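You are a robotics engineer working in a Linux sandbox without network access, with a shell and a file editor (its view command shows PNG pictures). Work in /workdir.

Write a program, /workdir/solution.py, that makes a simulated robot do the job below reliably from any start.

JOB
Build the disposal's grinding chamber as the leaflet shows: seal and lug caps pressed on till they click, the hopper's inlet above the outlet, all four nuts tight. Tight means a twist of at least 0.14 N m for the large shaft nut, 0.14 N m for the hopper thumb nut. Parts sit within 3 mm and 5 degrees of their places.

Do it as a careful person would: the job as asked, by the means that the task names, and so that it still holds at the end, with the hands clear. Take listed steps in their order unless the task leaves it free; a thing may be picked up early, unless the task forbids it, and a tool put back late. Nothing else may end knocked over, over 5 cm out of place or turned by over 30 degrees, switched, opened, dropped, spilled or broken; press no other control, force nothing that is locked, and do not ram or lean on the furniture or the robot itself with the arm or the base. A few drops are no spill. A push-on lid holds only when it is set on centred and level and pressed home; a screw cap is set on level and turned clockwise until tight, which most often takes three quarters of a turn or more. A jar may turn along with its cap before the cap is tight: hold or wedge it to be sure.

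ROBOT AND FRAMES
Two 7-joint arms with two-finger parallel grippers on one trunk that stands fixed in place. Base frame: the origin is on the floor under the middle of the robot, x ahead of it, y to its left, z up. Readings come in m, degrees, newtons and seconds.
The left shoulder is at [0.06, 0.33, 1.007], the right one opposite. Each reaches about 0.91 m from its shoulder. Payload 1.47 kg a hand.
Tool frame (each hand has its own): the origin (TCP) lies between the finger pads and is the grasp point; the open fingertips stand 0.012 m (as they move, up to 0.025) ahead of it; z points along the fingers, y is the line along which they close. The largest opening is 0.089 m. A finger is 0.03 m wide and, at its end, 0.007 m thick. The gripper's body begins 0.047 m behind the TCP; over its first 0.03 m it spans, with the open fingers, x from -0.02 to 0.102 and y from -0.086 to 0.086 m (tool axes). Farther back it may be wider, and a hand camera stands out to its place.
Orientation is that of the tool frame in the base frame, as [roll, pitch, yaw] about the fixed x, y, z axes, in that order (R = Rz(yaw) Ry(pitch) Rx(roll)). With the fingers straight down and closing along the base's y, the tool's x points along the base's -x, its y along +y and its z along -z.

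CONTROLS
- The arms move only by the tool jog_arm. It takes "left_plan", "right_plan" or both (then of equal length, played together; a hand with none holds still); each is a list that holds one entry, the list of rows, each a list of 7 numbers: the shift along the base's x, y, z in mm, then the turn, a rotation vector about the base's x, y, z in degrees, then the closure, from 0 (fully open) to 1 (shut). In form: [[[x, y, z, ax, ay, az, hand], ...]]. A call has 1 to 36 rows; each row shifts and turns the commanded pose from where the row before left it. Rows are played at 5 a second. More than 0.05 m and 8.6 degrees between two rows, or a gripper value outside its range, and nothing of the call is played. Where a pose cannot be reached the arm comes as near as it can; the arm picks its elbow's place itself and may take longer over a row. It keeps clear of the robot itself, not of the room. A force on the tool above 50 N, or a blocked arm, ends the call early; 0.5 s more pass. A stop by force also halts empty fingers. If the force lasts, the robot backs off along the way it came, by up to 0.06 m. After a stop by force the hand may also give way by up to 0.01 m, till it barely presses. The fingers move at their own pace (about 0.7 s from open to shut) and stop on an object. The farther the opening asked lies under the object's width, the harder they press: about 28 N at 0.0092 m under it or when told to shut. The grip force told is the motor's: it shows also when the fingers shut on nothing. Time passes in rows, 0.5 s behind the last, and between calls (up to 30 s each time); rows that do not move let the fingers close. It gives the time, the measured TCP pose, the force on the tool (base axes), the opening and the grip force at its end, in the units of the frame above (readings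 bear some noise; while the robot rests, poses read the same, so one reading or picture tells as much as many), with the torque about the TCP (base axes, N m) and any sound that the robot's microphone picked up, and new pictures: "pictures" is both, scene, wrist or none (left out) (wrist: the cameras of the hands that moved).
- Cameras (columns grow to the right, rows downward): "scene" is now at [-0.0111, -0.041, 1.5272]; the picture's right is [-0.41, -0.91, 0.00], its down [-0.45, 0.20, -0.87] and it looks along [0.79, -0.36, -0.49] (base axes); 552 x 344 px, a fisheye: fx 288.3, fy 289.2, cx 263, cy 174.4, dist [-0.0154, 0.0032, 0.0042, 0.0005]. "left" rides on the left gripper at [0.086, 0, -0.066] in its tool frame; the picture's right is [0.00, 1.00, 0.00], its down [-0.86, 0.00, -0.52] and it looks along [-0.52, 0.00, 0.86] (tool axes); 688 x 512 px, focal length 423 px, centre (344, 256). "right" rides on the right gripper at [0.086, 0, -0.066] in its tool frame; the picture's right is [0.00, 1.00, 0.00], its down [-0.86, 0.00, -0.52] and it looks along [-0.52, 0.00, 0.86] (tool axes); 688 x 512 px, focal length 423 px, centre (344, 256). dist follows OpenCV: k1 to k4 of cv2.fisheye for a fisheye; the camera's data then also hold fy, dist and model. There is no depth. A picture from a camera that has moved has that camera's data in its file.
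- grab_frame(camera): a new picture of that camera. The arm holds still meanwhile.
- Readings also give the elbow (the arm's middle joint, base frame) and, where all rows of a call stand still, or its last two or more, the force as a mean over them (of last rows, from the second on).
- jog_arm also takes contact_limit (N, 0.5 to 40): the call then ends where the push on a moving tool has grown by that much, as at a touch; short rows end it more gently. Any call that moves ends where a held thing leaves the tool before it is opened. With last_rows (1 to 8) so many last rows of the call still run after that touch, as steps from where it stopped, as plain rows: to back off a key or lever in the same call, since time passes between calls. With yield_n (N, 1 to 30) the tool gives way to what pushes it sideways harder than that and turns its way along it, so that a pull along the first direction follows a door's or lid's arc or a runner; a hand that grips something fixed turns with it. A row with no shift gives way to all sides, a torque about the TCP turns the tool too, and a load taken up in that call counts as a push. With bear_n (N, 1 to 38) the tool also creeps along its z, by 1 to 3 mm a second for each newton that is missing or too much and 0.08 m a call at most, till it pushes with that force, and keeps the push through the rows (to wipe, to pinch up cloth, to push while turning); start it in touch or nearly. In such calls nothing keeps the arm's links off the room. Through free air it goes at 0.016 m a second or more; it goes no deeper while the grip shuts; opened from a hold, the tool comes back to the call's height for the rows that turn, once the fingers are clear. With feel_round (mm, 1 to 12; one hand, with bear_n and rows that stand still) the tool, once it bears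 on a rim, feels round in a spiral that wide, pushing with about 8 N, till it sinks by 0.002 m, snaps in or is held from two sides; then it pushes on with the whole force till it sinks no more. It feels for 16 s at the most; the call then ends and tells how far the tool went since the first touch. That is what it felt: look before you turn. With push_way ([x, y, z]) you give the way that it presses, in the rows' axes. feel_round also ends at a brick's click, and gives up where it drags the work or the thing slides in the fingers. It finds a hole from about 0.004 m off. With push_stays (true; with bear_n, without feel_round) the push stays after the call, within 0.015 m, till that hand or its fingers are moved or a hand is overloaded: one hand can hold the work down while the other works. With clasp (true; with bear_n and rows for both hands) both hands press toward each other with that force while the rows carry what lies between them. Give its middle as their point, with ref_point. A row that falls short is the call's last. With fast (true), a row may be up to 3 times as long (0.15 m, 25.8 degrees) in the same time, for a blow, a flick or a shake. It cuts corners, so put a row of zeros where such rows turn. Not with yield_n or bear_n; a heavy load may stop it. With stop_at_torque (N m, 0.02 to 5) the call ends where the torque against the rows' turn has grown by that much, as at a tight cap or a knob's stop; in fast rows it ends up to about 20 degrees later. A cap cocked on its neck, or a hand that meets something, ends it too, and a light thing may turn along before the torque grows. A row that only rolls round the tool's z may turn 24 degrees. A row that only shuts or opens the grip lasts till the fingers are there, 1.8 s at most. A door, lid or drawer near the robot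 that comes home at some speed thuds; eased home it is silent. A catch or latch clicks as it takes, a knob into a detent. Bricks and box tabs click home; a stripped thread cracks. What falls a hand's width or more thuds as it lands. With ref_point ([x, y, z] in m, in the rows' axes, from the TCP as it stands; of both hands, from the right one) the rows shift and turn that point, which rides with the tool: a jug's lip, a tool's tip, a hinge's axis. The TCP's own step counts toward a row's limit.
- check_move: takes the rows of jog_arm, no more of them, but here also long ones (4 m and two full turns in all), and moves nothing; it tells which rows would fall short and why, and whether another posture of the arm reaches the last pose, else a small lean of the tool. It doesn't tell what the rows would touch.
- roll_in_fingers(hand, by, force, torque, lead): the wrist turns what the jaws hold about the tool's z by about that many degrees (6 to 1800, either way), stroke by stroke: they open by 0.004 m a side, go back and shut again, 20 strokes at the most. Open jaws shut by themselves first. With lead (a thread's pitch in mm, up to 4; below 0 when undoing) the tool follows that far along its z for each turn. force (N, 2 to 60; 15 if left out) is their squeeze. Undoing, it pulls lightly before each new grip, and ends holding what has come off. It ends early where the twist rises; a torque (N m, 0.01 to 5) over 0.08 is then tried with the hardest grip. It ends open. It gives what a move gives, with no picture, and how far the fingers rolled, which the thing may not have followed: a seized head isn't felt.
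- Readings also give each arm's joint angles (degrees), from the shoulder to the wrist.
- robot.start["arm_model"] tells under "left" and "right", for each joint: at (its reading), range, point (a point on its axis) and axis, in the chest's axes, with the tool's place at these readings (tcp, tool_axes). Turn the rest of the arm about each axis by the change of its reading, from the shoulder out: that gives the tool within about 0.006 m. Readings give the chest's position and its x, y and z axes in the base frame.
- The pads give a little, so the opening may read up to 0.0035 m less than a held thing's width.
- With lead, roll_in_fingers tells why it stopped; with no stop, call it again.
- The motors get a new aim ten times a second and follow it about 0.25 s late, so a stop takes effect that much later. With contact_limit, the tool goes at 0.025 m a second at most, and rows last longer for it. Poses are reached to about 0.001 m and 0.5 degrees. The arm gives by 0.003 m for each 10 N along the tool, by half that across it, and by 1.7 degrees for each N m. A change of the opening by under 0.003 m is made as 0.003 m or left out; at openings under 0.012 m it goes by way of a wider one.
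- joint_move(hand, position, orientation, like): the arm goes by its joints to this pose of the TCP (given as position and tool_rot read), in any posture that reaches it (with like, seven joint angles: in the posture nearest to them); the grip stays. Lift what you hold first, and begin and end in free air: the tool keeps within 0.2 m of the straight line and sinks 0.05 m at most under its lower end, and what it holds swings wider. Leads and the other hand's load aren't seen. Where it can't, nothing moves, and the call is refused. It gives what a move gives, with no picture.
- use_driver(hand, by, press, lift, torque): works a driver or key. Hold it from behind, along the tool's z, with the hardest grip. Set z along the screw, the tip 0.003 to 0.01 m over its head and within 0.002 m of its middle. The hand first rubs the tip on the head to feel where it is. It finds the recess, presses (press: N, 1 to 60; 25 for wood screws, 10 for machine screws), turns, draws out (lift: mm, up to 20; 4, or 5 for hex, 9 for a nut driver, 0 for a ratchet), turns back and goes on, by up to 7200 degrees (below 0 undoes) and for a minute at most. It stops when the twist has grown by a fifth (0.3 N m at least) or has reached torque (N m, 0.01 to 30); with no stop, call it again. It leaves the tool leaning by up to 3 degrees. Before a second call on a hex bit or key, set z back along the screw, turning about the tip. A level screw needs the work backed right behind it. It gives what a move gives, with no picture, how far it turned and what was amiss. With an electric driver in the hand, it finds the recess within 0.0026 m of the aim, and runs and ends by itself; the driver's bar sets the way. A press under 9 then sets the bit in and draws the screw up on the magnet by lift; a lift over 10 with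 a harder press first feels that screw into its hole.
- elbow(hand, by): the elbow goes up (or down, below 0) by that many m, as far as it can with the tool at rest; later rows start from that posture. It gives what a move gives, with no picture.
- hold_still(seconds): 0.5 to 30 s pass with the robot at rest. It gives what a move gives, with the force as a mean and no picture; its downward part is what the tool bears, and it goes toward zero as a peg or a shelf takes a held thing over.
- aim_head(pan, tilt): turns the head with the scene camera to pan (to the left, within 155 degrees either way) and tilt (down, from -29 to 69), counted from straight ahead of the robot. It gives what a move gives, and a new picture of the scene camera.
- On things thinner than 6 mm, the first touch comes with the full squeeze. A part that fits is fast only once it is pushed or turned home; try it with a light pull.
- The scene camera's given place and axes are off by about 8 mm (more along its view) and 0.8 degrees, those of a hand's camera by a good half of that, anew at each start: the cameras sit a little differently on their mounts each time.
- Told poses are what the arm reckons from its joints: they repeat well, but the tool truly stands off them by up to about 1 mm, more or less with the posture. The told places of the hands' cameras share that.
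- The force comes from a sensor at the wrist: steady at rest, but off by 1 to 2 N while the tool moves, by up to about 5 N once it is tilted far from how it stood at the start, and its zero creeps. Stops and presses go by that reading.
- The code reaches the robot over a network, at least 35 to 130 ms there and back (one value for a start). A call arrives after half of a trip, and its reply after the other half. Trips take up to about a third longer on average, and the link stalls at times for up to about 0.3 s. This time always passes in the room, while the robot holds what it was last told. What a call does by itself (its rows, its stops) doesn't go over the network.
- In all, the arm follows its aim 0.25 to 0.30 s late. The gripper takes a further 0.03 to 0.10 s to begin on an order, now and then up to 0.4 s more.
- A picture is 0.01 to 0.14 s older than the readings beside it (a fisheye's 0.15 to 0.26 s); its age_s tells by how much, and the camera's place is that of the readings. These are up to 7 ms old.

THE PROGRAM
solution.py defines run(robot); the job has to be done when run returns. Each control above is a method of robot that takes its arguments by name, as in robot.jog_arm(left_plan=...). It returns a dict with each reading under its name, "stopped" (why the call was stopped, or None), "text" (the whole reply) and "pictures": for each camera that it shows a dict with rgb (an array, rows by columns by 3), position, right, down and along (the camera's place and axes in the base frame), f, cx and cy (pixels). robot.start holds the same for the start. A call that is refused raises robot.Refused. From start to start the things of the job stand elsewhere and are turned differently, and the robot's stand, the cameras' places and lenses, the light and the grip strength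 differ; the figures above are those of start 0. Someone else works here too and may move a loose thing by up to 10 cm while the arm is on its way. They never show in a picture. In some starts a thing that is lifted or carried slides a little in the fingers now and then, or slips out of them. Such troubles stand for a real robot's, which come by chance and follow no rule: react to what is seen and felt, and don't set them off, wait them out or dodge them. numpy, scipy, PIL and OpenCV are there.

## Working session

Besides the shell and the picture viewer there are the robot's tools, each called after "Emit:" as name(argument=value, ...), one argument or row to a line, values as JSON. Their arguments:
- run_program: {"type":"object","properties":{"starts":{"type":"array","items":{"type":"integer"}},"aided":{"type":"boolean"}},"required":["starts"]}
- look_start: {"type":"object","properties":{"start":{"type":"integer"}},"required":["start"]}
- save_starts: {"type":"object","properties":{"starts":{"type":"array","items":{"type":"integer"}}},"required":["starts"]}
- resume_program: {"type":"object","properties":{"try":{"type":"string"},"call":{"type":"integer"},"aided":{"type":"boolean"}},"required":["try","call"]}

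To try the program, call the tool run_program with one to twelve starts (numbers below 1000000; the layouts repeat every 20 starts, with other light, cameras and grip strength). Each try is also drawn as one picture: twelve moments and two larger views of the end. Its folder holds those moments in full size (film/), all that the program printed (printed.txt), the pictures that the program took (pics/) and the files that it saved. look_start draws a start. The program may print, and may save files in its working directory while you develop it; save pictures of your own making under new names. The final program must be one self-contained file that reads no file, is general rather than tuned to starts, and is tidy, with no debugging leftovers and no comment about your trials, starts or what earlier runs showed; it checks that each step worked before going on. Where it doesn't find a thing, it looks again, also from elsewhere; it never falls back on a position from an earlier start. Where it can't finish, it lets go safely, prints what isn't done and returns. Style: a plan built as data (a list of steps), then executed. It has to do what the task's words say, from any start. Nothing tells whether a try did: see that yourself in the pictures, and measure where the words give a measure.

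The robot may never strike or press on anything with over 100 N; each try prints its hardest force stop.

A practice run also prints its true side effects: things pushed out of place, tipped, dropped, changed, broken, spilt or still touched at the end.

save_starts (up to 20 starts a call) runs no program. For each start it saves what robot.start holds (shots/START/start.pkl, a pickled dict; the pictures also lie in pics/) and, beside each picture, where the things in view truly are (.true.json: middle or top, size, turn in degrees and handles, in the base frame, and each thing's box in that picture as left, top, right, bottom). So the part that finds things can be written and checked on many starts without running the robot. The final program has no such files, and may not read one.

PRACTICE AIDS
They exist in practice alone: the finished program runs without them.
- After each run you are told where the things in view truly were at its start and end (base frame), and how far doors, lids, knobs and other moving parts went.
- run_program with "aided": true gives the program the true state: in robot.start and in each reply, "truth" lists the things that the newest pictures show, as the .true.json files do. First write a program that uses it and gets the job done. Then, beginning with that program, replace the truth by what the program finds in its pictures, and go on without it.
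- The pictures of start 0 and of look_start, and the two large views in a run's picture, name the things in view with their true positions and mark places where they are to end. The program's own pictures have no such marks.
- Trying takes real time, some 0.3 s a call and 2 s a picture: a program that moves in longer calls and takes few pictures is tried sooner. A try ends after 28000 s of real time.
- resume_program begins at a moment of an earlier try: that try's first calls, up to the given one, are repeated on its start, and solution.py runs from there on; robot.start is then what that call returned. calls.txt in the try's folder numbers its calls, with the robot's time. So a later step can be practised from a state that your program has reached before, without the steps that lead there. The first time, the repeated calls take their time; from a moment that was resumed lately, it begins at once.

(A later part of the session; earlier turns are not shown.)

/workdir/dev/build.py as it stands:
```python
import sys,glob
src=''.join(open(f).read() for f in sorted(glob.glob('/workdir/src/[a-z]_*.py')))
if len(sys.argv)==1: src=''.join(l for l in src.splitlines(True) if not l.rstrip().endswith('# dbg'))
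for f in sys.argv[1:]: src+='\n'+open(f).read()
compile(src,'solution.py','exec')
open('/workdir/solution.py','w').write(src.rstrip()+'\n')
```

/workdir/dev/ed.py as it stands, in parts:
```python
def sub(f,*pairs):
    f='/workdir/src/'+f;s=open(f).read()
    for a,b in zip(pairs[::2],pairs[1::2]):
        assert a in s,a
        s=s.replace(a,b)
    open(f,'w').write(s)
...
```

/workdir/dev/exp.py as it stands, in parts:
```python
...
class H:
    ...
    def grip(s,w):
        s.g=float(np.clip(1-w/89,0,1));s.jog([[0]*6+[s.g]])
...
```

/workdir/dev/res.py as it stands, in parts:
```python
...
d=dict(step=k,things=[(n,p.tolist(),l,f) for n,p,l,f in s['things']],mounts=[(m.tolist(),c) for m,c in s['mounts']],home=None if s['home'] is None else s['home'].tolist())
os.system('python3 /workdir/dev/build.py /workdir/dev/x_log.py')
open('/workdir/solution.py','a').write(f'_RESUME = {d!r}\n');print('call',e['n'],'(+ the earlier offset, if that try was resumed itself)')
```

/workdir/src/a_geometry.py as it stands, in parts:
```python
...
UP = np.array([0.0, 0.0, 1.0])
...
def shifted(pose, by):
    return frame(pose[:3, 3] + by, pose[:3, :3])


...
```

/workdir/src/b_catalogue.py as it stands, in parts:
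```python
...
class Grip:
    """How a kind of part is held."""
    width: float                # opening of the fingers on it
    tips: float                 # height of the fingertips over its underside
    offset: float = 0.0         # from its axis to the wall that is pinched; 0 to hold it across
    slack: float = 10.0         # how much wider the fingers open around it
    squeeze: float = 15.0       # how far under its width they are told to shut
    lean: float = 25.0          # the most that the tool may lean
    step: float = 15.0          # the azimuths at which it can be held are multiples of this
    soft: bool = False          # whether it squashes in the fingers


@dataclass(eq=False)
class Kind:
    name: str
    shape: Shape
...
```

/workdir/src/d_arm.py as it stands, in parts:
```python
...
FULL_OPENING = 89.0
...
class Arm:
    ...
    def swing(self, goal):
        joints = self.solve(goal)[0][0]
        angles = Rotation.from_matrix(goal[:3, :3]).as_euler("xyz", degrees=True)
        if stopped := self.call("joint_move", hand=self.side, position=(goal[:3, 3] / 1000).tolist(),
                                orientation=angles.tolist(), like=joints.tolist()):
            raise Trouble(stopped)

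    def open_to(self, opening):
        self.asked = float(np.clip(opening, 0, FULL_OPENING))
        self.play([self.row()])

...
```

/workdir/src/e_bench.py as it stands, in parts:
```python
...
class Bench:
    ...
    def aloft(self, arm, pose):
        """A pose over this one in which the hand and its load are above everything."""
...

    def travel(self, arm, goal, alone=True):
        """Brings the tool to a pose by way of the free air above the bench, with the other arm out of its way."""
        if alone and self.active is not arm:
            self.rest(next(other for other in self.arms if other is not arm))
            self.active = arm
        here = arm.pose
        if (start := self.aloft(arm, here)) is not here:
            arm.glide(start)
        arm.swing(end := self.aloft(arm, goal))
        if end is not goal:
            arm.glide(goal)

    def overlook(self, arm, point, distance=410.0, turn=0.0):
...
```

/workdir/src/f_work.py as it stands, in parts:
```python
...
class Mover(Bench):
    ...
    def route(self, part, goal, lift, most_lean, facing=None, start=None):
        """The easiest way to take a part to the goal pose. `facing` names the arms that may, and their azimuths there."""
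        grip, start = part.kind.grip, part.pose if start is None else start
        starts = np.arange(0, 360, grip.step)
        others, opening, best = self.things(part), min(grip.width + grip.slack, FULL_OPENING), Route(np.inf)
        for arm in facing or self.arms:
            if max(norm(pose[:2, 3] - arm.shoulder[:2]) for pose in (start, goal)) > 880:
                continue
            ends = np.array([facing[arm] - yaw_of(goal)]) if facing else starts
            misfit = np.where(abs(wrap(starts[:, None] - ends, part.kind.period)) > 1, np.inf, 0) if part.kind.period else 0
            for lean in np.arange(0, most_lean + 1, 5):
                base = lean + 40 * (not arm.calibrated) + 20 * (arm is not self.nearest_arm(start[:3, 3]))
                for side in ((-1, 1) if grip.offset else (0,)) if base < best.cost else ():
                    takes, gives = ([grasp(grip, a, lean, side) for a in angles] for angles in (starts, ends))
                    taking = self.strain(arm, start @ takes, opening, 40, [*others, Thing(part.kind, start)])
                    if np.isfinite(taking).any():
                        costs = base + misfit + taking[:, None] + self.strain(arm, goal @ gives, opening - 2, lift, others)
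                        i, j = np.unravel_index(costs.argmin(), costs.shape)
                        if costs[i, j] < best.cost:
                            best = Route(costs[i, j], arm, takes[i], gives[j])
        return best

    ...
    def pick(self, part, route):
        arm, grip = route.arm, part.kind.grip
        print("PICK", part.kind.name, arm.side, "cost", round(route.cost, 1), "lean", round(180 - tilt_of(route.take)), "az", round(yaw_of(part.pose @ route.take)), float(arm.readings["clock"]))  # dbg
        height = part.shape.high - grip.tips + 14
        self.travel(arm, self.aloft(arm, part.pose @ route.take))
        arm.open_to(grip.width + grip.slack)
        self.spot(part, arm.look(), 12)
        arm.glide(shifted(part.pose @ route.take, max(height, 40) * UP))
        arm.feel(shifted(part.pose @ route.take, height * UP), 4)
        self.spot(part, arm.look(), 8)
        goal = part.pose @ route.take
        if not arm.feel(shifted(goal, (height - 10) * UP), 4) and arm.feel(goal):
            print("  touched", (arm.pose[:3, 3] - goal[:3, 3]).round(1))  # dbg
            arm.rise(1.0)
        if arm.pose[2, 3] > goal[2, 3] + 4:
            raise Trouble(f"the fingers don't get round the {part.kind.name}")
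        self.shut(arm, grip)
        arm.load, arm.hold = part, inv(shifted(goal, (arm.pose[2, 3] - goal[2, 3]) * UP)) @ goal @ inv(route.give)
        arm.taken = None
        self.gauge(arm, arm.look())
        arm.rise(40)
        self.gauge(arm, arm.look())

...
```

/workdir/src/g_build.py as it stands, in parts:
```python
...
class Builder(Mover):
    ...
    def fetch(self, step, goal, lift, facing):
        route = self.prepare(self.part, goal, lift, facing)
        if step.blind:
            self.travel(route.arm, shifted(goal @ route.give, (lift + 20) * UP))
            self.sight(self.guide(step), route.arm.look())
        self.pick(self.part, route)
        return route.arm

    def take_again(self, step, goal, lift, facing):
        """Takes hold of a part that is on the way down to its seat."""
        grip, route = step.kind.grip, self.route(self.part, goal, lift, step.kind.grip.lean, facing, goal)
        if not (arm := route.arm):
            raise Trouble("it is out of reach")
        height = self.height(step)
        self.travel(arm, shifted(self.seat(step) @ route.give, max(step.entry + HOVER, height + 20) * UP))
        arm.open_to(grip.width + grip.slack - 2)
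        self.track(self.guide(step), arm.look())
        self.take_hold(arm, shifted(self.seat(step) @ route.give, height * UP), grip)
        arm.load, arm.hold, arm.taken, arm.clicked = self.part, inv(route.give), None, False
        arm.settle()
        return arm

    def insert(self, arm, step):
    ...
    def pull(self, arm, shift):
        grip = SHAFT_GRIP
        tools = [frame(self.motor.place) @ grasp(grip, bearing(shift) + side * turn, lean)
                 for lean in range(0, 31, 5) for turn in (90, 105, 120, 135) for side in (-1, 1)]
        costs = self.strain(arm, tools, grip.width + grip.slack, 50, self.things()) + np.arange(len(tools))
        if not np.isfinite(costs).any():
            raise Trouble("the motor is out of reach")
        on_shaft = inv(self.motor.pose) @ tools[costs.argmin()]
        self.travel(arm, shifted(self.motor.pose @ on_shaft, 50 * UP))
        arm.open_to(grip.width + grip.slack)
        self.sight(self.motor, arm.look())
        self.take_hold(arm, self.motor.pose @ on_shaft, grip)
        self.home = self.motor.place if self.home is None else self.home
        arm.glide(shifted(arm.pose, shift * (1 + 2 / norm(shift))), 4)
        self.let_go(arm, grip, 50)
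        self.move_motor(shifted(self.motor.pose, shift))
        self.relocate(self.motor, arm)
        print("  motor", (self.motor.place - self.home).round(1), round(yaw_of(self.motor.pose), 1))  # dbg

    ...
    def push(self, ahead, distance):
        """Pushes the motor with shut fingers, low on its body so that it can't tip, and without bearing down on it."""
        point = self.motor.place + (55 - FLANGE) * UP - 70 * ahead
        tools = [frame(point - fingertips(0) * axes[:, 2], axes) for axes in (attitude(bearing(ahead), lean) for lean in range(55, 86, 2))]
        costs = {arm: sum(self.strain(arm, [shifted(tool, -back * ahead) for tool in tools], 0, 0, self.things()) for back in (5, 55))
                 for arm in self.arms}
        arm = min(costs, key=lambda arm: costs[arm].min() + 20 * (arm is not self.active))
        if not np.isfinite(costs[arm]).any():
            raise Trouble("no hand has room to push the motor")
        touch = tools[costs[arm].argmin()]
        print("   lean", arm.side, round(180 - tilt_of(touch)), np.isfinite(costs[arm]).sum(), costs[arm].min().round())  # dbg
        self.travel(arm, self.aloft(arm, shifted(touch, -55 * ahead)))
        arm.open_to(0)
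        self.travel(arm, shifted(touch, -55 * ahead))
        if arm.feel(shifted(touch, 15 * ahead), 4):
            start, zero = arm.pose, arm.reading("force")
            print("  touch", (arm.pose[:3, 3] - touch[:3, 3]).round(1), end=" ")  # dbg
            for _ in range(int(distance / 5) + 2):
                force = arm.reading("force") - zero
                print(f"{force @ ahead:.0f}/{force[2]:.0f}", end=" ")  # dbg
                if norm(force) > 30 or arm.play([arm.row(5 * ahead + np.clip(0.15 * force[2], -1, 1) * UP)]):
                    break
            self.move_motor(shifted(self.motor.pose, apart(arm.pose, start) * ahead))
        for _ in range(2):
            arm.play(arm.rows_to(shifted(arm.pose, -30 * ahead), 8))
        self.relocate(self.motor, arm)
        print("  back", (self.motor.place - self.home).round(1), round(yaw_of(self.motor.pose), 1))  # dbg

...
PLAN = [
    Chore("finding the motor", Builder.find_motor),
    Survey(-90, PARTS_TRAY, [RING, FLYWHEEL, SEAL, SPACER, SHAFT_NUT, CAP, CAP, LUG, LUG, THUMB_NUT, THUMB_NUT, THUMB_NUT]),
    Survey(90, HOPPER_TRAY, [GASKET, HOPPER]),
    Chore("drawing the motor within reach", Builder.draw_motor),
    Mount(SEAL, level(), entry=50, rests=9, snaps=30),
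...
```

```bash
cd /workdir/dev; cat > /tmp/e4.py <<'EOF'
import sys; sys.path.insert(0,'/workdir/dev')
from ed import *
sub('e_bench.py',
'''    def travel(self, arm, goal, alone=True):
        """Brings the tool to a pose by way of the free air above the bench, with the other arm out of its way."""
''','''    def travel(self, arm, goal, opening=None, alone=True):
        """Brings the tool to a pose by way of the free air above the bench, with the other arm out of its way."""
''',
'''        arm.swing(end := self.aloft(arm, goal))
''','''        arm.swing(end := self.aloft(arm, goal))
        if opening is not None:
            arm.open_to(opening)
''')
sub('f_work.py','''        self.travel(arm, self.aloft(arm, part.pose @ route.take))
        arm.open_to(grip.width + grip.slack)
''','''        self.travel(arm, self.aloft(arm, part.pose @ route.take), grip.wide)
''','min(grip.width + grip.slack, FULL_OPENING)','grip.wide','grip.width + grip.slack','grip.wide')
sub('b_catalogue.py','''    soft: bool = False          # whether it squashes in the fingers
''','''    soft: bool = False          # whether it squashes in the fingers

    @property
    def wide(self):
        return self.width + self.slack
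''')
sub('g_build.py',
'''(lift + 20) * UP))
''','''(lift + 20) * UP), step.kind.grip.wide)
''',
'''height + 20) * UP))
        arm.open_to(grip.width + grip.slack - 2)
''','''height + 20) * UP), grip.wide - 2)
''',
'''        arm.open_to(grip.width + grip.slack)
        self.travel(arm, shifted(tool, 35 * UP))
''','''        self.travel(arm, shifted(tool, 35 * UP), grip.wide)
''',
'''on_shaft, 50 * UP))
        arm.open_to(grip.width + grip.slack)
''','''on_shaft, 50 * UP), grip.wide)
''',
'''        self.travel(arm, self.aloft(arm, shifted(touch, -55 * ahead)))
        arm.open_to(0)
        self.travel(arm, shifted(touch, -55 * ahead))
''','''        self.travel(arm, shifted(touch, -55 * ahead), 0)
''','grip.width + grip.slack','grip.wide')
EOF
python3 /tmp/e4.py; cat > x_push.py <<'EOF'
PLAN[:] = PLAN[:4] + PLAN[-2:]
EOF
python3 build.py x_log.py x_push.py; python3 mock.py 6 3 | cut -c1-600
```

```text
== 6 seal:r0/0 spacer:r0/0 flywheel:r0/0 nut:r0/1 ~114 lug:r0/2    CLOSE GLIDE right 3 [ 499.57 -447.8   967.54] [ 499.57 -447.8   933.48]; lug:r0/2 cap:r0/0 cap:r0/0 ring:r0/1 gasket:r0/6 hopper:r10/21 nut:r0/7 ~72 nut:r0/8 ~24 nut:r0/4 ~72 10 s elbow -445

== 3 DRAW [-68. -15.   0.] 8.0; seal:r0/0 spacer:r0/0 flywheel:r10/12 nut:r0/1 ~114 lug:r0/3    CLOSE GLIDE right 3 [611.81 -51.87 967.54] [611.81 -51.87 933.48]; lug:r0/3 cap:r0/1 cap:r0/1 ring:r0/2 gasket:l0/6 hopper:l10/16 nut:r0/4 ~72 nut:r0/8 ~72 nut:r0/3 ~64 RETURN [68.4 14.9  0. ] -95.0;    lean left 59 16 9.0; 11 s elbow -334
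```

Emit:
run_program(
  starts=[7,8,10,3,22,24,26,29,32,33,34,36],
  aided=true,
)

```text
start 7: the program ran to its end; ended at 166 s after 86 calls; force stops 0; side effects: none; picture: runs/024_start7/film.png
truly, at the start (base frame, m): compact disposal motor middle [0.612, -0.135, 0.825], turned 9.0 degrees; shaft spacer middle [0.578, -0.387, 0.749], turned -90.0 degrees; flywheel middle [0.796, -0.48, 0.754], turned -90.0 degrees; swivel lug middle [0.636, -0.335, 0.748], turned -90.0 degrees; swivel lug middle [0.636, -0.391, 0.748], turned -90.0 degrees; grind ring middle [0.792, -0.358, 0.762], turned -90.0 degrees; body gasket middle [0.598, 0.184, 0.756], turned -90.0 degrees; hopper middle [0.751, 0.132, 0.796], turned -90.0 degrees; shaft seal middle [0.578, -0.331, 0.748], turned -90.0 degrees; large shaft nut middle [0.578, -0.443, 0.75], turned -90.0 degrees; lug cap middle [0.636, -0.443, 0.749], turned -90.0 degrees; lug cap middle [0.636, -0.499, 0.749], turned -90.0 degrees; hopper thumb nut middle [0.578, -0.499, 0.75], turned -90.0 degrees; hopper thumb nut middle [0.694, -0.387, 0.75], turned -90.0 degrees; hopper thumb nut middle [0.694, -0.443, 0.75], turned -90.0 degrees; hopper tray middle [0.688, 0.15, 0.746], turned -90.0 degrees
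truly, at the end (base frame, m): compact disposal motor middle [0.612, -0.135, 0.825], turned 9.0 degrees; flywheel middle [0.796, -0.48, 0.754], turned -90.0 degrees; grind ring middle [0.792, -0.358, 0.762], turned -90.0 degrees; body gasket middle [0.598, 0.184, 0.756], turned -90.0 degrees; hopper middle [0.751, 0.132, 0.796], turned -90.0 degrees; shaft seal middle [0.578, -0.331, 0.748], turned -90.0 degrees
The grinding chamber is built.

start 8: the program ran to its end; ended at 164 s after 86 calls; force stops 0; side effects: none; picture: runs/024_start8/film.png
truly, at the start (base frame, m): compact disposal motor middle [0.454, -0.006, 0.825], turned -92.0 degrees; shaft spacer middle [0.313, -0.3, 0.749], turned -89.0 degrees; flywheel middle [0.54, -0.395, 0.754], turned 90.0 degrees; swivel lug middle [0.37, -0.246, 0.748], turned -89.0 degrees; swivel lug middle [0.371, -0.302, 0.748], turned -89.0 degrees; grind ring middle [0.526, -0.265, 0.762], turned -89.0 degrees; body gasket middle [0.359, 0.31, 0.756], turned -97.0 degrees; hopper middle [0.505, 0.24, 0.796], turned -97.0 degrees; shaft seal middle [0.312, -0.244, 0.748], turned -89.0 degrees; large shaft nut middle [0.314, -0.356, 0.75], turned -89.0 degrees; lug cap middle [0.372, -0.354, 0.749], turned -89.0 degrees; lug cap middle [0.373, -0.41, 0.749], turned -89.0 degrees; hopper thumb nut middle [0.315, -0.412, 0.75], turned -89.0 degrees; hopper thumb nut middle [0.429, -0.297, 0.75], turned -89.0 degrees; hopper thumb nut middle [0.43, -0.353, 0.75], turned -89.0 degrees; flywheel tray middle [0.432, -0.325, 0.745], turned -89.0 degrees
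truly, at the end (base frame, m): compact disposal motor middle [0.454, -0.006, 0.825], turned -92.0 degrees; shaft spacer middle [0.313, -0.3, 0.749], turned -89.0 degrees; flywheel middle [0.54, -0.395, 0.754], turned 90.0 degrees; swivel lug middle [0.37, -0.246, 0.748], turned -89.0 degrees; swivel lug middle [0.371, -0.302, 0.748], turned -89.0 degrees; grind ring middle [0.526, -0.265, 0.762], turned -89.0 degrees; body gasket middle [0.359, 0.31, 0.756], turned -97.0 degrees; hopper middle [0.505, 0.24, 0.796], turned -97.0 degrees; shaft seal middle [0.312, -0.244, 0.748], turned -89.0 degrees; large shaft nut middle [0.314, -0.356, 0.75], turned -89.0 degrees; lug cap middle [0.372, -0.354, 0.749], turned -89.0 degrees; lug cap middle [0.373, -0.41, 0.749], turned -89.0 degrees; hopper thumb nut middle [0.315, -0.412, 0.75], turned -89.0 degrees; flywheel tray middle [0.432, -0.325, 0.745], turned -89.0 degrees; hopper tray middle [0.445, 0.265, 0.746], turned -97.0 degrees
The grinding chamber is built.

start 10: the program ran to its end; ended at 250 s after 129 calls; force stops 0; side effects: none; picture: runs/024_start10/film.png
truly, at the start (base frame, m): compact disposal motor middle [0.688, -0.076, 0.825], turned -96.0 degrees; shaft spacer middle [0.564, -0.309, 0.749], turned -92.0 degrees; flywheel middle [0.779, -0.408, 0.754], turned -92.0 degrees; swivel lug middle [0.624, -0.258, 0.748], turned -92.0 degrees; swivel lug middle [0.622, -0.314, 0.748], turned -92.0 degrees; grind ring middle [0.779, -0.286, 0.762], turned -92.0 degrees; body gasket middle [0.62, 0.23, 0.756], turned -85.0 degrees; hopper middle [0.777, 0.19, 0.796], turned -85.0 degrees; shaft seal middle [0.566, -0.253, 0.748], turned -92.0 degrees; large shaft nut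 middle [0.562, -0.365, 0.75], turned -92.0 degrees; lug cap middle [0.62, -0.367, 0.749], turned -92.0 degrees; lug cap middle [0.618, -0.423, 0.749], turned -92.0 degrees; hopper thumb nut middle [0.56, -0.421, 0.75], turned -92.0 degrees; hopper thumb nut middle [0.68, -0.313, 0.75], turned -92.0 degrees; hopper thumb nut middle [0.678, -0.369, 0.75], turned -92.0 degrees; flywheel tray middle [0.681, -0.341, 0.745], turned -92.0 degrees
truly, at the end (base frame, m): compact disposal motor middle [0.685, -0.078, 0.825], turned -96.0 degrees; shaft spacer middle [0.564, -0.309, 0.749], turned -92.0 degrees; flywheel middle [0.779, -0.408, 0.754], turned -92.0 degrees; swivel lug middle [0.624, -0.258, 0.748], turned -92.0 degrees; swivel lug middle [0.622, -0.314, 0.748], turned -92.0 degrees; grind ring middle [0.779, -0.286, 0.762], turned -92.0 degrees; body gasket middle [0.62, 0.23, 0.756], turned -85.0 degrees; hopper middle [0.777, 0.19, 0.796], turned -85.0 degrees; shaft seal middle [0.566, -0.253, 0.748], turned -92.0 degrees; large shaft nut middle [0.562, -0.365, 0.75], turned -92.0 degrees; lug cap middle [0.62, -0.367, 0.749], turned -92.0 degrees; lug cap middle [0.618, -0.423, 0.749], turned -92.0 degrees; hopper thumb nut middle [0.56, -0.421, 0.75], turned -92.0 degrees; hopper thumb nut middle [0.68, -0.313, 0.75], turned -92.0 degrees; hopper thumb nut middle [0.678, -0.369, 0.75], turned -92.0 degrees
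The grinding chamber is built.

start 3: the program ran to its end; ended at 246 s after 128 calls; force stops 0; side effects: none; picture: runs/024_start3/film.png
truly, at the start (base frame, m): compact disposal motor middle [0.679, -0.068, 0.825], turned -95.0 degrees; shaft spacer middle [0.573, -0.329, 0.749], turned -88.0 degrees; flywheel middle [0.794, -0.414, 0.754], turned -88.0 degrees; swivel lug middle [0.629, -0.275, 0.748], turned -88.0 degrees; swivel lug middle [0.631, -0.33, 0.748], turned -88.0 degrees; grind ring middle [0.786, -0.292, 0.762], turned -88.0 degrees; body gasket middle [0.642, 0.255, 0.756], turned -96.0 degrees; hopper middle [0.788, 0.187, 0.796], turned -96.0 degrees; shaft seal middle [0.571, -0.273, 0.748], turned -88.0 degrees; large shaft nut middle [0.575, -0.385, 0.75], turned -88.0 degrees; lug cap middle [0.633, -0.383, 0.749], turned -88.0 degrees; lug cap middle [0.635, -0.439, 0.749], turned -88.0 degrees; hopper thumb nut middle [0.577, -0.441, 0.75], turned -88.0 degrees; hopper thumb nut middle [0.689, -0.325, 0.75], turned -88.0 degrees; hopper thumb nut middle [0.691, -0.381, 0.75], turned -88.0 degrees; flywheel tray middle [0.692, -0.353, 0.745], turned -88.0 degrees
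truly, at the end (base frame, m): compact disposal motor middle [0.672, -0.073, 0.825], turned -93.0 degrees; shaft spacer middle [0.573, -0.329, 0.749], turned -88.0 degrees; flywheel middle [0.794, -0.414, 0.754], turned -88.0 degrees; swivel lug middle [0.629, -0.275, 0.748], turned -88.0 degrees; swivel lug middle [0.631, -0.33, 0.748], turned -88.0 degrees; grind ring middle [0.786, -0.292, 0.762], turned -88.0 degrees; body gasket middle [0.642, 0.255, 0.756], turned -96.0 degrees; hopper middle [0.788, 0.187, 0.796], turned -96.0 degrees; shaft seal middle [0.571, -0.273, 0.748], turned -88.0 degrees; large shaft nut middle [0.575, -0.385, 0.75], turned -88.0 degrees; lug cap middle [0.633, -0.383, 0.749], turned -88.0 degrees; lug cap middle [0.635, -0.439, 0.749], turned -88.0 degrees; hopper thumb nut middle [0.689, -0.325, 0.75], turned -88.0 degrees; hopper thumb nut middle [0.691, -0.381, 0.75], turned -88.0 degrees
The grinding chamber is built.

start 22: the program ran to its end; ended at 259 s after 133 calls; force stops 0; side effects: none; picture: runs/024_start22/film.png
truly, at the start (base frame, m): compact disposal motor middle [0.673, 0.006, 0.825], turned -89.0 degrees; shaft spacer middle [0.559, -0.283, 0.749], turned -84.0 degrees; flywheel middle [0.786, -0.352, 0.754], turned -84.0 degrees; swivel lug middle [0.612, -0.225, 0.748], turned -84.0 degrees; swivel lug middle [0.617, -0.281, 0.748], turned -84.0 degrees; grind ring middle [0.769, -0.231, 0.762], turned -84.0 degrees; body gasket middle [0.613, 0.294, 0.756], turned -87.0 degrees; hopper middle [0.768, 0.25, 0.796], turned -87.0 degrees; shaft seal middle [0.554, -0.228, 0.748], turned -84.0 degrees; large shaft nut middle [0.565, -0.339, 0.75], turned -84.0 degrees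; lug cap middle [0.623, -0.333, 0.749], turned -84.0 degrees; lug cap middle [0.629, -0.389, 0.749], turned -84.0 degrees; hopper thumb nut middle [0.571, -0.395, 0.75], turned -84.0 degrees; hopper thumb nut middle [0.675, -0.271, 0.75], turned -84.0 degrees; hopper thumb nut middle [0.681, -0.327, 0.75], turned -84.0 degrees
truly, at the end (base frame, m): compact disposal motor middle [0.674, 0.006, 0.825], turned -89.0 degrees; flywheel middle [0.786, -0.352, 0.754], turned -84.0 degrees; grind ring middle [0.769, -0.231, 0.762], turned -84.0 degrees; body gasket middle [0.613, 0.294, 0.756], turned -87.0 degrees; hopper middle [0.768, 0.25, 0.796], turned -87.0 degrees; shaft seal middle [0.554, -0.228, 0.748], turned -84.0 degrees
The grinding chamber is built.

start 24: the program ran to its end; ended at 237 s after 122 calls; force stops 0; side effects: none; picture: runs/024_start24/film.png
truly, at the start (base frame, m): compact disposal motor middle [0.673, -0.076, 0.825], turned 103.0 degrees; shaft spacer middle [0.617, -0.321, 0.749], turned -97.0 degrees; flywheel middle [0.823, -0.438, 0.754], turned -97.0 degrees; swivel lug middle [0.681, -0.276, 0.748], turned -97.0 degrees; swivel lug middle [0.674, -0.331, 0.748], turned -97.0 degrees; grind ring middle [0.833, -0.316, 0.762], turned -97.0 degrees; body gasket middle [0.66, 0.238, 0.756], turned -93.0 degrees; hopper middle [0.81, 0.176, 0.796], turned -93.0 degrees; shaft seal middle [0.623, -0.266, 0.748], turned -97.0 degrees; large shaft nut middle [0.61, -0.377, 0.75], turned -97.0 degrees; lug cap middle [0.668, -0.384, 0.749], turned -97.0 degrees; lug cap middle [0.661, -0.439, 0.749], turned -97.0 degrees; hopper thumb nut middle [0.604, -0.432, 0.75], turned -97.0 degrees; hopper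 thumb nut middle [0.732, -0.335, 0.75], turned -97.0 degrees; hopper thumb nut middle [0.726, -0.39, 0.75], turned -97.0 degrees; hopper tray middle [0.748, 0.198, 0.746], turned -93.0 degrees
truly, at the end (base frame, m): compact disposal motor middle [0.672, -0.076, 0.825], turned 100.0 degrees; flywheel middle [0.823, -0.438, 0.754], turned -97.0 degrees; grind ring middle [0.833, -0.316, 0.762], turned -97.0 degrees; body gasket middle [0.66, 0.238, 0.756], turned -93.0 degrees; hopper middle [0.81, 0.176, 0.796], turned -93.0 degrees; shaft seal middle [0.623, -0.266, 0.748], turned -97.0 degrees
The grinding chamber is built.

start 26: the program ran to its end; ended at 119 s after 49 calls; force stops 0; side effects: none; picture: runs/024_start26/film.png
truly, at the start (base frame, m): compact disposal motor middle [0.519, -0.472, 0.825], turned -54.0 degrees; shaft spacer middle [0.277, -0.572, 0.749], turned -134.0 degrees; flywheel middle [0.371, -0.79, 0.754], turned -134.0 degrees; swivel lug middle [0.355, -0.575, 0.748], turned -134.0 degrees; swivel lug middle [0.317, -0.615, 0.748], turned -134.0 degrees; grind ring middle [0.452, -0.699, 0.762], turned -134.0 degrees; body gasket middle [0.713, -0.236, 0.756], turned -127.0 degrees; hopper middle [0.804, -0.37, 0.796], turned -127.0 degrees; shaft seal middle [0.316, -0.532, 0.748], turned -134.0 degrees; large shaft nut middle [0.238, -0.613, 0.75], turned -134.0 degrees; lug cap middle [0.28, -0.653, 0.749], turned -134.0 degrees; lug cap middle [0.242, -0.693, 0.749], turned -134.0 degrees; hopper thumb nut middle [0.2, -0.653, 0.75], turned -134.0 degrees; hopper thumb nut middle [0.361, -0.653, 0.75], turned -134.0 degrees; hopper thumb nut middle [0.322, -0.693, 0.75], turned -134.0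 degrees; flywheel tray middle [0.343, -0.674, 0.745], turned -134.0 degrees
truly, at the end (base frame, m): compact disposal motor middle [0.519, -0.472, 0.825], turned -54.0 degrees; shaft spacer middle [0.277, -0.572, 0.749], turned -134.0 degrees; swivel lug middle [0.355, -0.575, 0.748], turned -134.0 degrees; swivel lug middle [0.317, -0.615, 0.748], turned -134.0 degrees; body gasket middle [0.713, -0.236, 0.756], turned -127.0 degrees; hopper middle [0.804, -0.37, 0.796], turned -127.0 degrees; shaft seal middle [0.316, -0.532, 0.748], turned -134.0 degrees; large shaft nut middle [0.238, -0.613, 0.75], turned -134.0 degrees; lug cap middle [0.28, -0.653, 0.749], turned -134.0 degrees; hopper thumb nut middle [0.2, -0.653, 0.75], turned -134.0 degrees
The grinding chamber is built.

start 29: the program ran to its end; ended at 258 s after 136 calls; force stops 0; side effects: none; picture: runs/024_start29/film.png
truly, at the start (base frame, m): compact disposal motor middle [0.733, -0.108, 0.825], turned -85.0 degrees; shaft spacer middle [0.601, -0.413, 0.749], turned -83.0 degrees; flywheel middle [0.828, -0.479, 0.754], turned -83.0 degrees; swivel lug middle [0.653, -0.354, 0.748], turned -83.0 degrees; swivel lug middle [0.659, -0.41, 0.748], turned -83.0 degrees; grind ring middle [0.811, -0.359, 0.762], turned -83.0 degrees; body gasket middle [0.645, 0.191, 0.756], turned -89.0 degrees; hopper middle [0.799, 0.142, 0.796], turned -89.0 degrees; shaft seal middle [0.595, -0.357, 0.748], turned -83.0 degrees; large shaft nut middle [0.608, -0.468, 0.75], turned -83.0 degrees; lug cap middle [0.665, -0.462, 0.749], turned -83.0 degrees; lug cap middle [0.672, -0.518, 0.749], turned -83.0 degrees; hopper thumb nut middle [0.614, -0.524, 0.75],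 turned -83.0 degrees; hopper thumb nut middle [0.717, -0.4, 0.75], turned -83.0 degrees; hopper thumb nut middle [0.723, -0.455, 0.75], turned -83.0 degrees; flywheel tray middle [0.722, -0.427, 0.745], turned -83.0 degrees
truly, at the end (base frame, m): compact disposal motor middle [0.733, -0.108, 0.825], turned -83.0 degrees; shaft spacer middle [0.601, -0.413, 0.749], turned -83.0 degrees; flywheel middle [0.828, -0.479, 0.754], turned -83.0 degrees; grind ring middle [0.811, -0.359, 0.762], turned -83.0 degrees; body gasket middle [0.645, 0.191, 0.756], turned -89.0 degrees; hopper middle [0.799, 0.142, 0.796], turned -89.0 degrees; shaft seal middle [0.595, -0.357, 0.748], turned -83.0 degrees; large shaft nut middle [0.608, -0.468, 0.75], turned -83.0 degrees
The grinding chamber is built.

start 32: the program ran to its end; ended at 243 s after 124 calls; force stops 0; side effects: none; picture: runs/024_start32/film.png
truly, at the start (base frame, m): compact disposal motor middle [0.687, -0.078, 0.825], turned -12.0 degrees; shaft spacer middle [0.599, -0.323, 0.749], turned -91.0 degrees; flywheel middle [0.815, -0.42, 0.754], turned -91.0 degrees; swivel lug middle [0.659, -0.272, 0.748], turned -91.0 degrees; swivel lug middle [0.657, -0.328, 0.748], turned -91.0 degrees; grind ring middle [0.814, -0.298, 0.762], turned -91.0 degrees; body gasket middle [0.65, 0.243, 0.756], turned -85.0 degrees; hopper middle [0.807, 0.203, 0.796], turned -85.0 degrees; shaft seal middle [0.601, -0.267, 0.748], turned -91.0 degrees; large shaft nut middle [0.598, -0.379, 0.75], turned -91.0 degrees; lug cap middle [0.656, -0.38, 0.749], turned -91.0 degrees; lug cap middle [0.655, -0.436, 0.749], turned -91.0 degrees; hopper thumb nut middle [0.597, -0.435,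 0.75], turned -91.0 degrees; hopper thumb nut middle [0.715, -0.326, 0.75], turned -91.0 degrees; hopper thumb nut middle [0.714, -0.382, 0.75], turned -91.0 degrees; flywheel tray middle [0.717, -0.354, 0.745], turned -91.0 degrees
truly, at the end (base frame, m): compact disposal motor middle [0.686, -0.082, 0.825], turned -11.0 degrees; shaft spacer middle [0.599, -0.323, 0.749], turned -91.0 degrees; flywheel middle [0.815, -0.42, 0.754], turned -91.0 degrees; swivel lug middle [0.659, -0.272, 0.748], turned -91.0 degrees; swivel lug middle [0.657, -0.328, 0.748], turned -91.0 degrees; grind ring middle [0.814, -0.298, 0.762], turned -91.0 degrees; body gasket middle [0.65, 0.243, 0.756], turned -85.0 degrees; hopper middle [0.807, 0.203, 0.796], turned -85.0 degrees; shaft seal middle [0.601, -0.267, 0.748], turned -91.0 degrees; large shaft nut middle [0.598, -0.379, 0.75], turned -91.0 degrees; lug cap middle [0.656, -0.38, 0.749], turned -91.0 degrees; lug cap middle [0.655, -0.436, 0.749], turned -91.0 degrees; hopper thumb nut middle [0.597, -0.435, 0.75], turned -91.0 degrees; hopper thumb nut middle [0.715, -0.326, 0.75], turned -91.0 degrees; hopper thumb nut middle [0.714, -0.382, 0.75], turned -91.0 degrees
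The grinding chamber is built.

start 33: the program ran to its end; ended at 264 s after 135 calls; force stops 0; side effects: none; picture: runs/024_start33/film.png
truly, at the start (base frame, m): compact disposal motor middle [0.7, -0.02, 0.825], turned 17.0 degrees; shaft spacer middle [0.602, -0.267, 0.749], turned -88.0 degrees; flywheel middle [0.822, -0.353, 0.754], turned -88.0 degrees; swivel lug middle [0.658, -0.213, 0.748], turned -88.0 degrees; swivel lug middle [0.66, -0.269, 0.748], turned -88.0 degrees; grind ring middle [0.815, -0.231, 0.762], turned -88.0 degrees; body gasket middle [0.651, 0.294, 0.756], turned -86.0 degrees; hopper middle [0.806, 0.251, 0.796], turned -86.0 degrees; shaft seal middle [0.6, -0.211, 0.748], turned -88.0 degrees; large shaft nut middle [0.603, -0.323, 0.75], turned -88.0 degrees; lug cap middle [0.661, -0.322, 0.749], turned -88.0 degrees; lug cap middle [0.663, -0.378, 0.749], turned -88.0 degrees; hopper thumb nut middle [0.605, -0.379, 0.75], turned -88.0 degrees; hopper thumb nut middle [0.718, -0.264, 0.75], turned -88.0 degrees; hopper thumb nut middle [0.719, -0.32, 0.75], turned -88.0 degrees
truly, at the end (base frame, m): compact disposal motor middle [0.699, -0.023, 0.825], turned 18.0 degrees; shaft spacer middle [0.602, -0.267, 0.749], turned -88.0 degrees; flywheel middle [0.822, -0.353, 0.754], turned -88.0 degrees; swivel lug middle [0.658, -0.213, 0.748], turned -88.0 degrees; swivel lug middle [0.66, -0.269, 0.748], turned -88.0 degrees; grind ring middle [0.815, -0.231, 0.762], turned -88.0 degrees; body gasket middle [0.651, 0.294, 0.756], turned -86.0 degrees; hopper middle [0.806, 0.251, 0.796], turned -86.0 degrees; shaft seal middle [0.6, -0.211, 0.748], turned -88.0 degrees; large shaft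 nut middle [0.603, -0.323, 0.75], turned -88.0 degrees; lug cap middle [0.661, -0.322, 0.749], turned -88.0 degrees; lug cap middle [0.663, -0.378, 0.749], turned -88.0 degrees; hopper thumb nut middle [0.605, -0.379, 0.75], turned -88.0 degrees; hopper thumb nut middle [0.718, -0.264, 0.75], turned -88.0 degrees; hopper thumb nut middle [0.719, -0.32, 0.75], turned -88.0 degrees
The grinding chamber is built.

start 34: the program ran to its end; ended at 256 s after 140 calls; force stops 0; side effects: none; picture: runs/024_start34/film.png
truly, at the start (base frame, m): compact disposal motor middle [0.716, -0.028, 0.825], turned -167.0 degrees; shaft spacer middle [0.541, -0.272, 0.749], turned -89.0 degrees; flywheel middle [0.761, -0.359, 0.754], turned -89.0 degrees; swivel lug middle [0.597, -0.218, 0.748], turned -89.0 degrees; swivel lug middle [0.599, -0.274, 0.748], turned -89.0 degrees; grind ring middle [0.754, -0.237, 0.762], turned -89.0 degrees; body gasket middle [0.614, 0.278, 0.756], turned -80.0 degrees; hopper middle [0.773, 0.251, 0.796], turned -80.0 degrees; shaft seal middle [0.539, -0.216, 0.748], turned -89.0 degrees; large shaft nut middle [0.542, -0.328, 0.75], turned -89.0 degrees; lug cap middle [0.6, -0.327, 0.749], turned -89.0 degrees; lug cap middle [0.601, -0.383, 0.749], turned -89.0 degrees; hopper thumb nut middle [0.543, -0.384, 0.75], turned -89.0 degrees; hopper thumb nut middle [0.657, -0.269, 0.75], turned -89.0 degrees; hopper thumb nut middle [0.658, -0.325, 0.75], turned -89.0 degrees
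truly, at the end (base frame, m): compact disposal motor middle [0.717, -0.024, 0.825], turned -177.0 degrees; shaft spacer middle [0.541, -0.272, 0.749], turned -89.0 degrees; flywheel middle [0.761, -0.359, 0.754], turned -89.0 degrees; grind ring middle [0.754, -0.237, 0.762], turned -89.0 degrees; body gasket middle [0.614, 0.278, 0.756], turned -80.0 degrees; hopper middle [0.773, 0.251, 0.796], turned -80.0 degrees; shaft seal middle [0.539, -0.216, 0.748], turned -89.0 degrees; large shaft nut middle [0.542, -0.328, 0.75], turned -89.0 degrees
The grinding chamber is built.

start 36: the program ran to its end; ended at 167 s after 86 calls; force stops 0; side effects: none; picture: runs/024_start36/film.png
truly, at the start (base frame, m): compact disposal motor middle [0.433, -0.011, 0.825], turned 75.0 degrees; shaft spacer middle [0.302, -0.305, 0.749], turned -88.0 degrees; flywheel middle [0.523, -0.388, 0.754], turned -88.0 degrees; swivel lug middle [0.358, -0.25, 0.748], turned -88.0 degrees; swivel lug middle [0.36, -0.306, 0.748], turned -88.0 degrees; grind ring middle [0.514, -0.266, 0.762], turned -88.0 degrees; body gasket middle [0.365, 0.305, 0.756], turned -93.0 degrees; hopper middle [0.514, 0.244, 0.796], turned -93.0 degrees; shaft seal middle [0.3, -0.249, 0.748], turned -88.0 degrees; large shaft nut middle [0.304, -0.361, 0.75], turned -88.0 degrees; lug cap middle [0.362, -0.358, 0.749], turned -88.0 degrees; lug cap middle [0.364, -0.414, 0.749], turned -88.0 degrees; hopper thumb nut middle [0.306, -0.417, 0.75], turned -88.0 degrees; hopper thumb nut middle [0.418, -0.3, 0.75], turned -88.0 degrees; hopper thumb nut middle [0.42, -0.356, 0.75], turned -88.0 degrees; flywheel tray middle [0.421, -0.328, 0.745], turned -88.0 degrees
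truly, at the end (base frame, m): compact disposal motor middle [0.433, -0.011, 0.825], turned 75.0 degrees; shaft spacer middle [0.302, -0.305, 0.749], turned -88.0 degrees; flywheel middle [0.523, -0.388, 0.754], turned -88.0 degrees; swivel lug middle [0.358, -0.25, 0.748], turned -88.0 degrees; swivel lug middle [0.36, -0.306, 0.748], turned -88.0 degrees; grind ring middle [0.514, -0.266, 0.762], turned -88.0 degrees; body gasket middle [0.365, 0.305, 0.756], turned -93.0 degrees; hopper middle [0.514, 0.244, 0.796], turned -93.0 degrees; shaft seal middle [0.3, -0.249, 0.748], turned -88.0 degrees; large shaft nut middle [0.304, -0.361, 0.75], turned -88.0 degrees; lug cap middle [0.362, -0.358, 0.749], turned -88.0 degrees; lug cap middle [0.364, -0.414, 0.749], turned -88.0 degrees; hopper thumb nut middle [0.306, -0.417, 0.75], turned -88.0 degrees; hopper thumb nut middle [0.418, -0.3, 0.75], turned -88.0 degrees; hopper thumb nut middle [0.42, -0.356, 0.75], turned -88.0 degrees; flywheel tray middle [0.421, -0.328, 0.745], turned -88.0 degrees
The grinding chamber is built.
```

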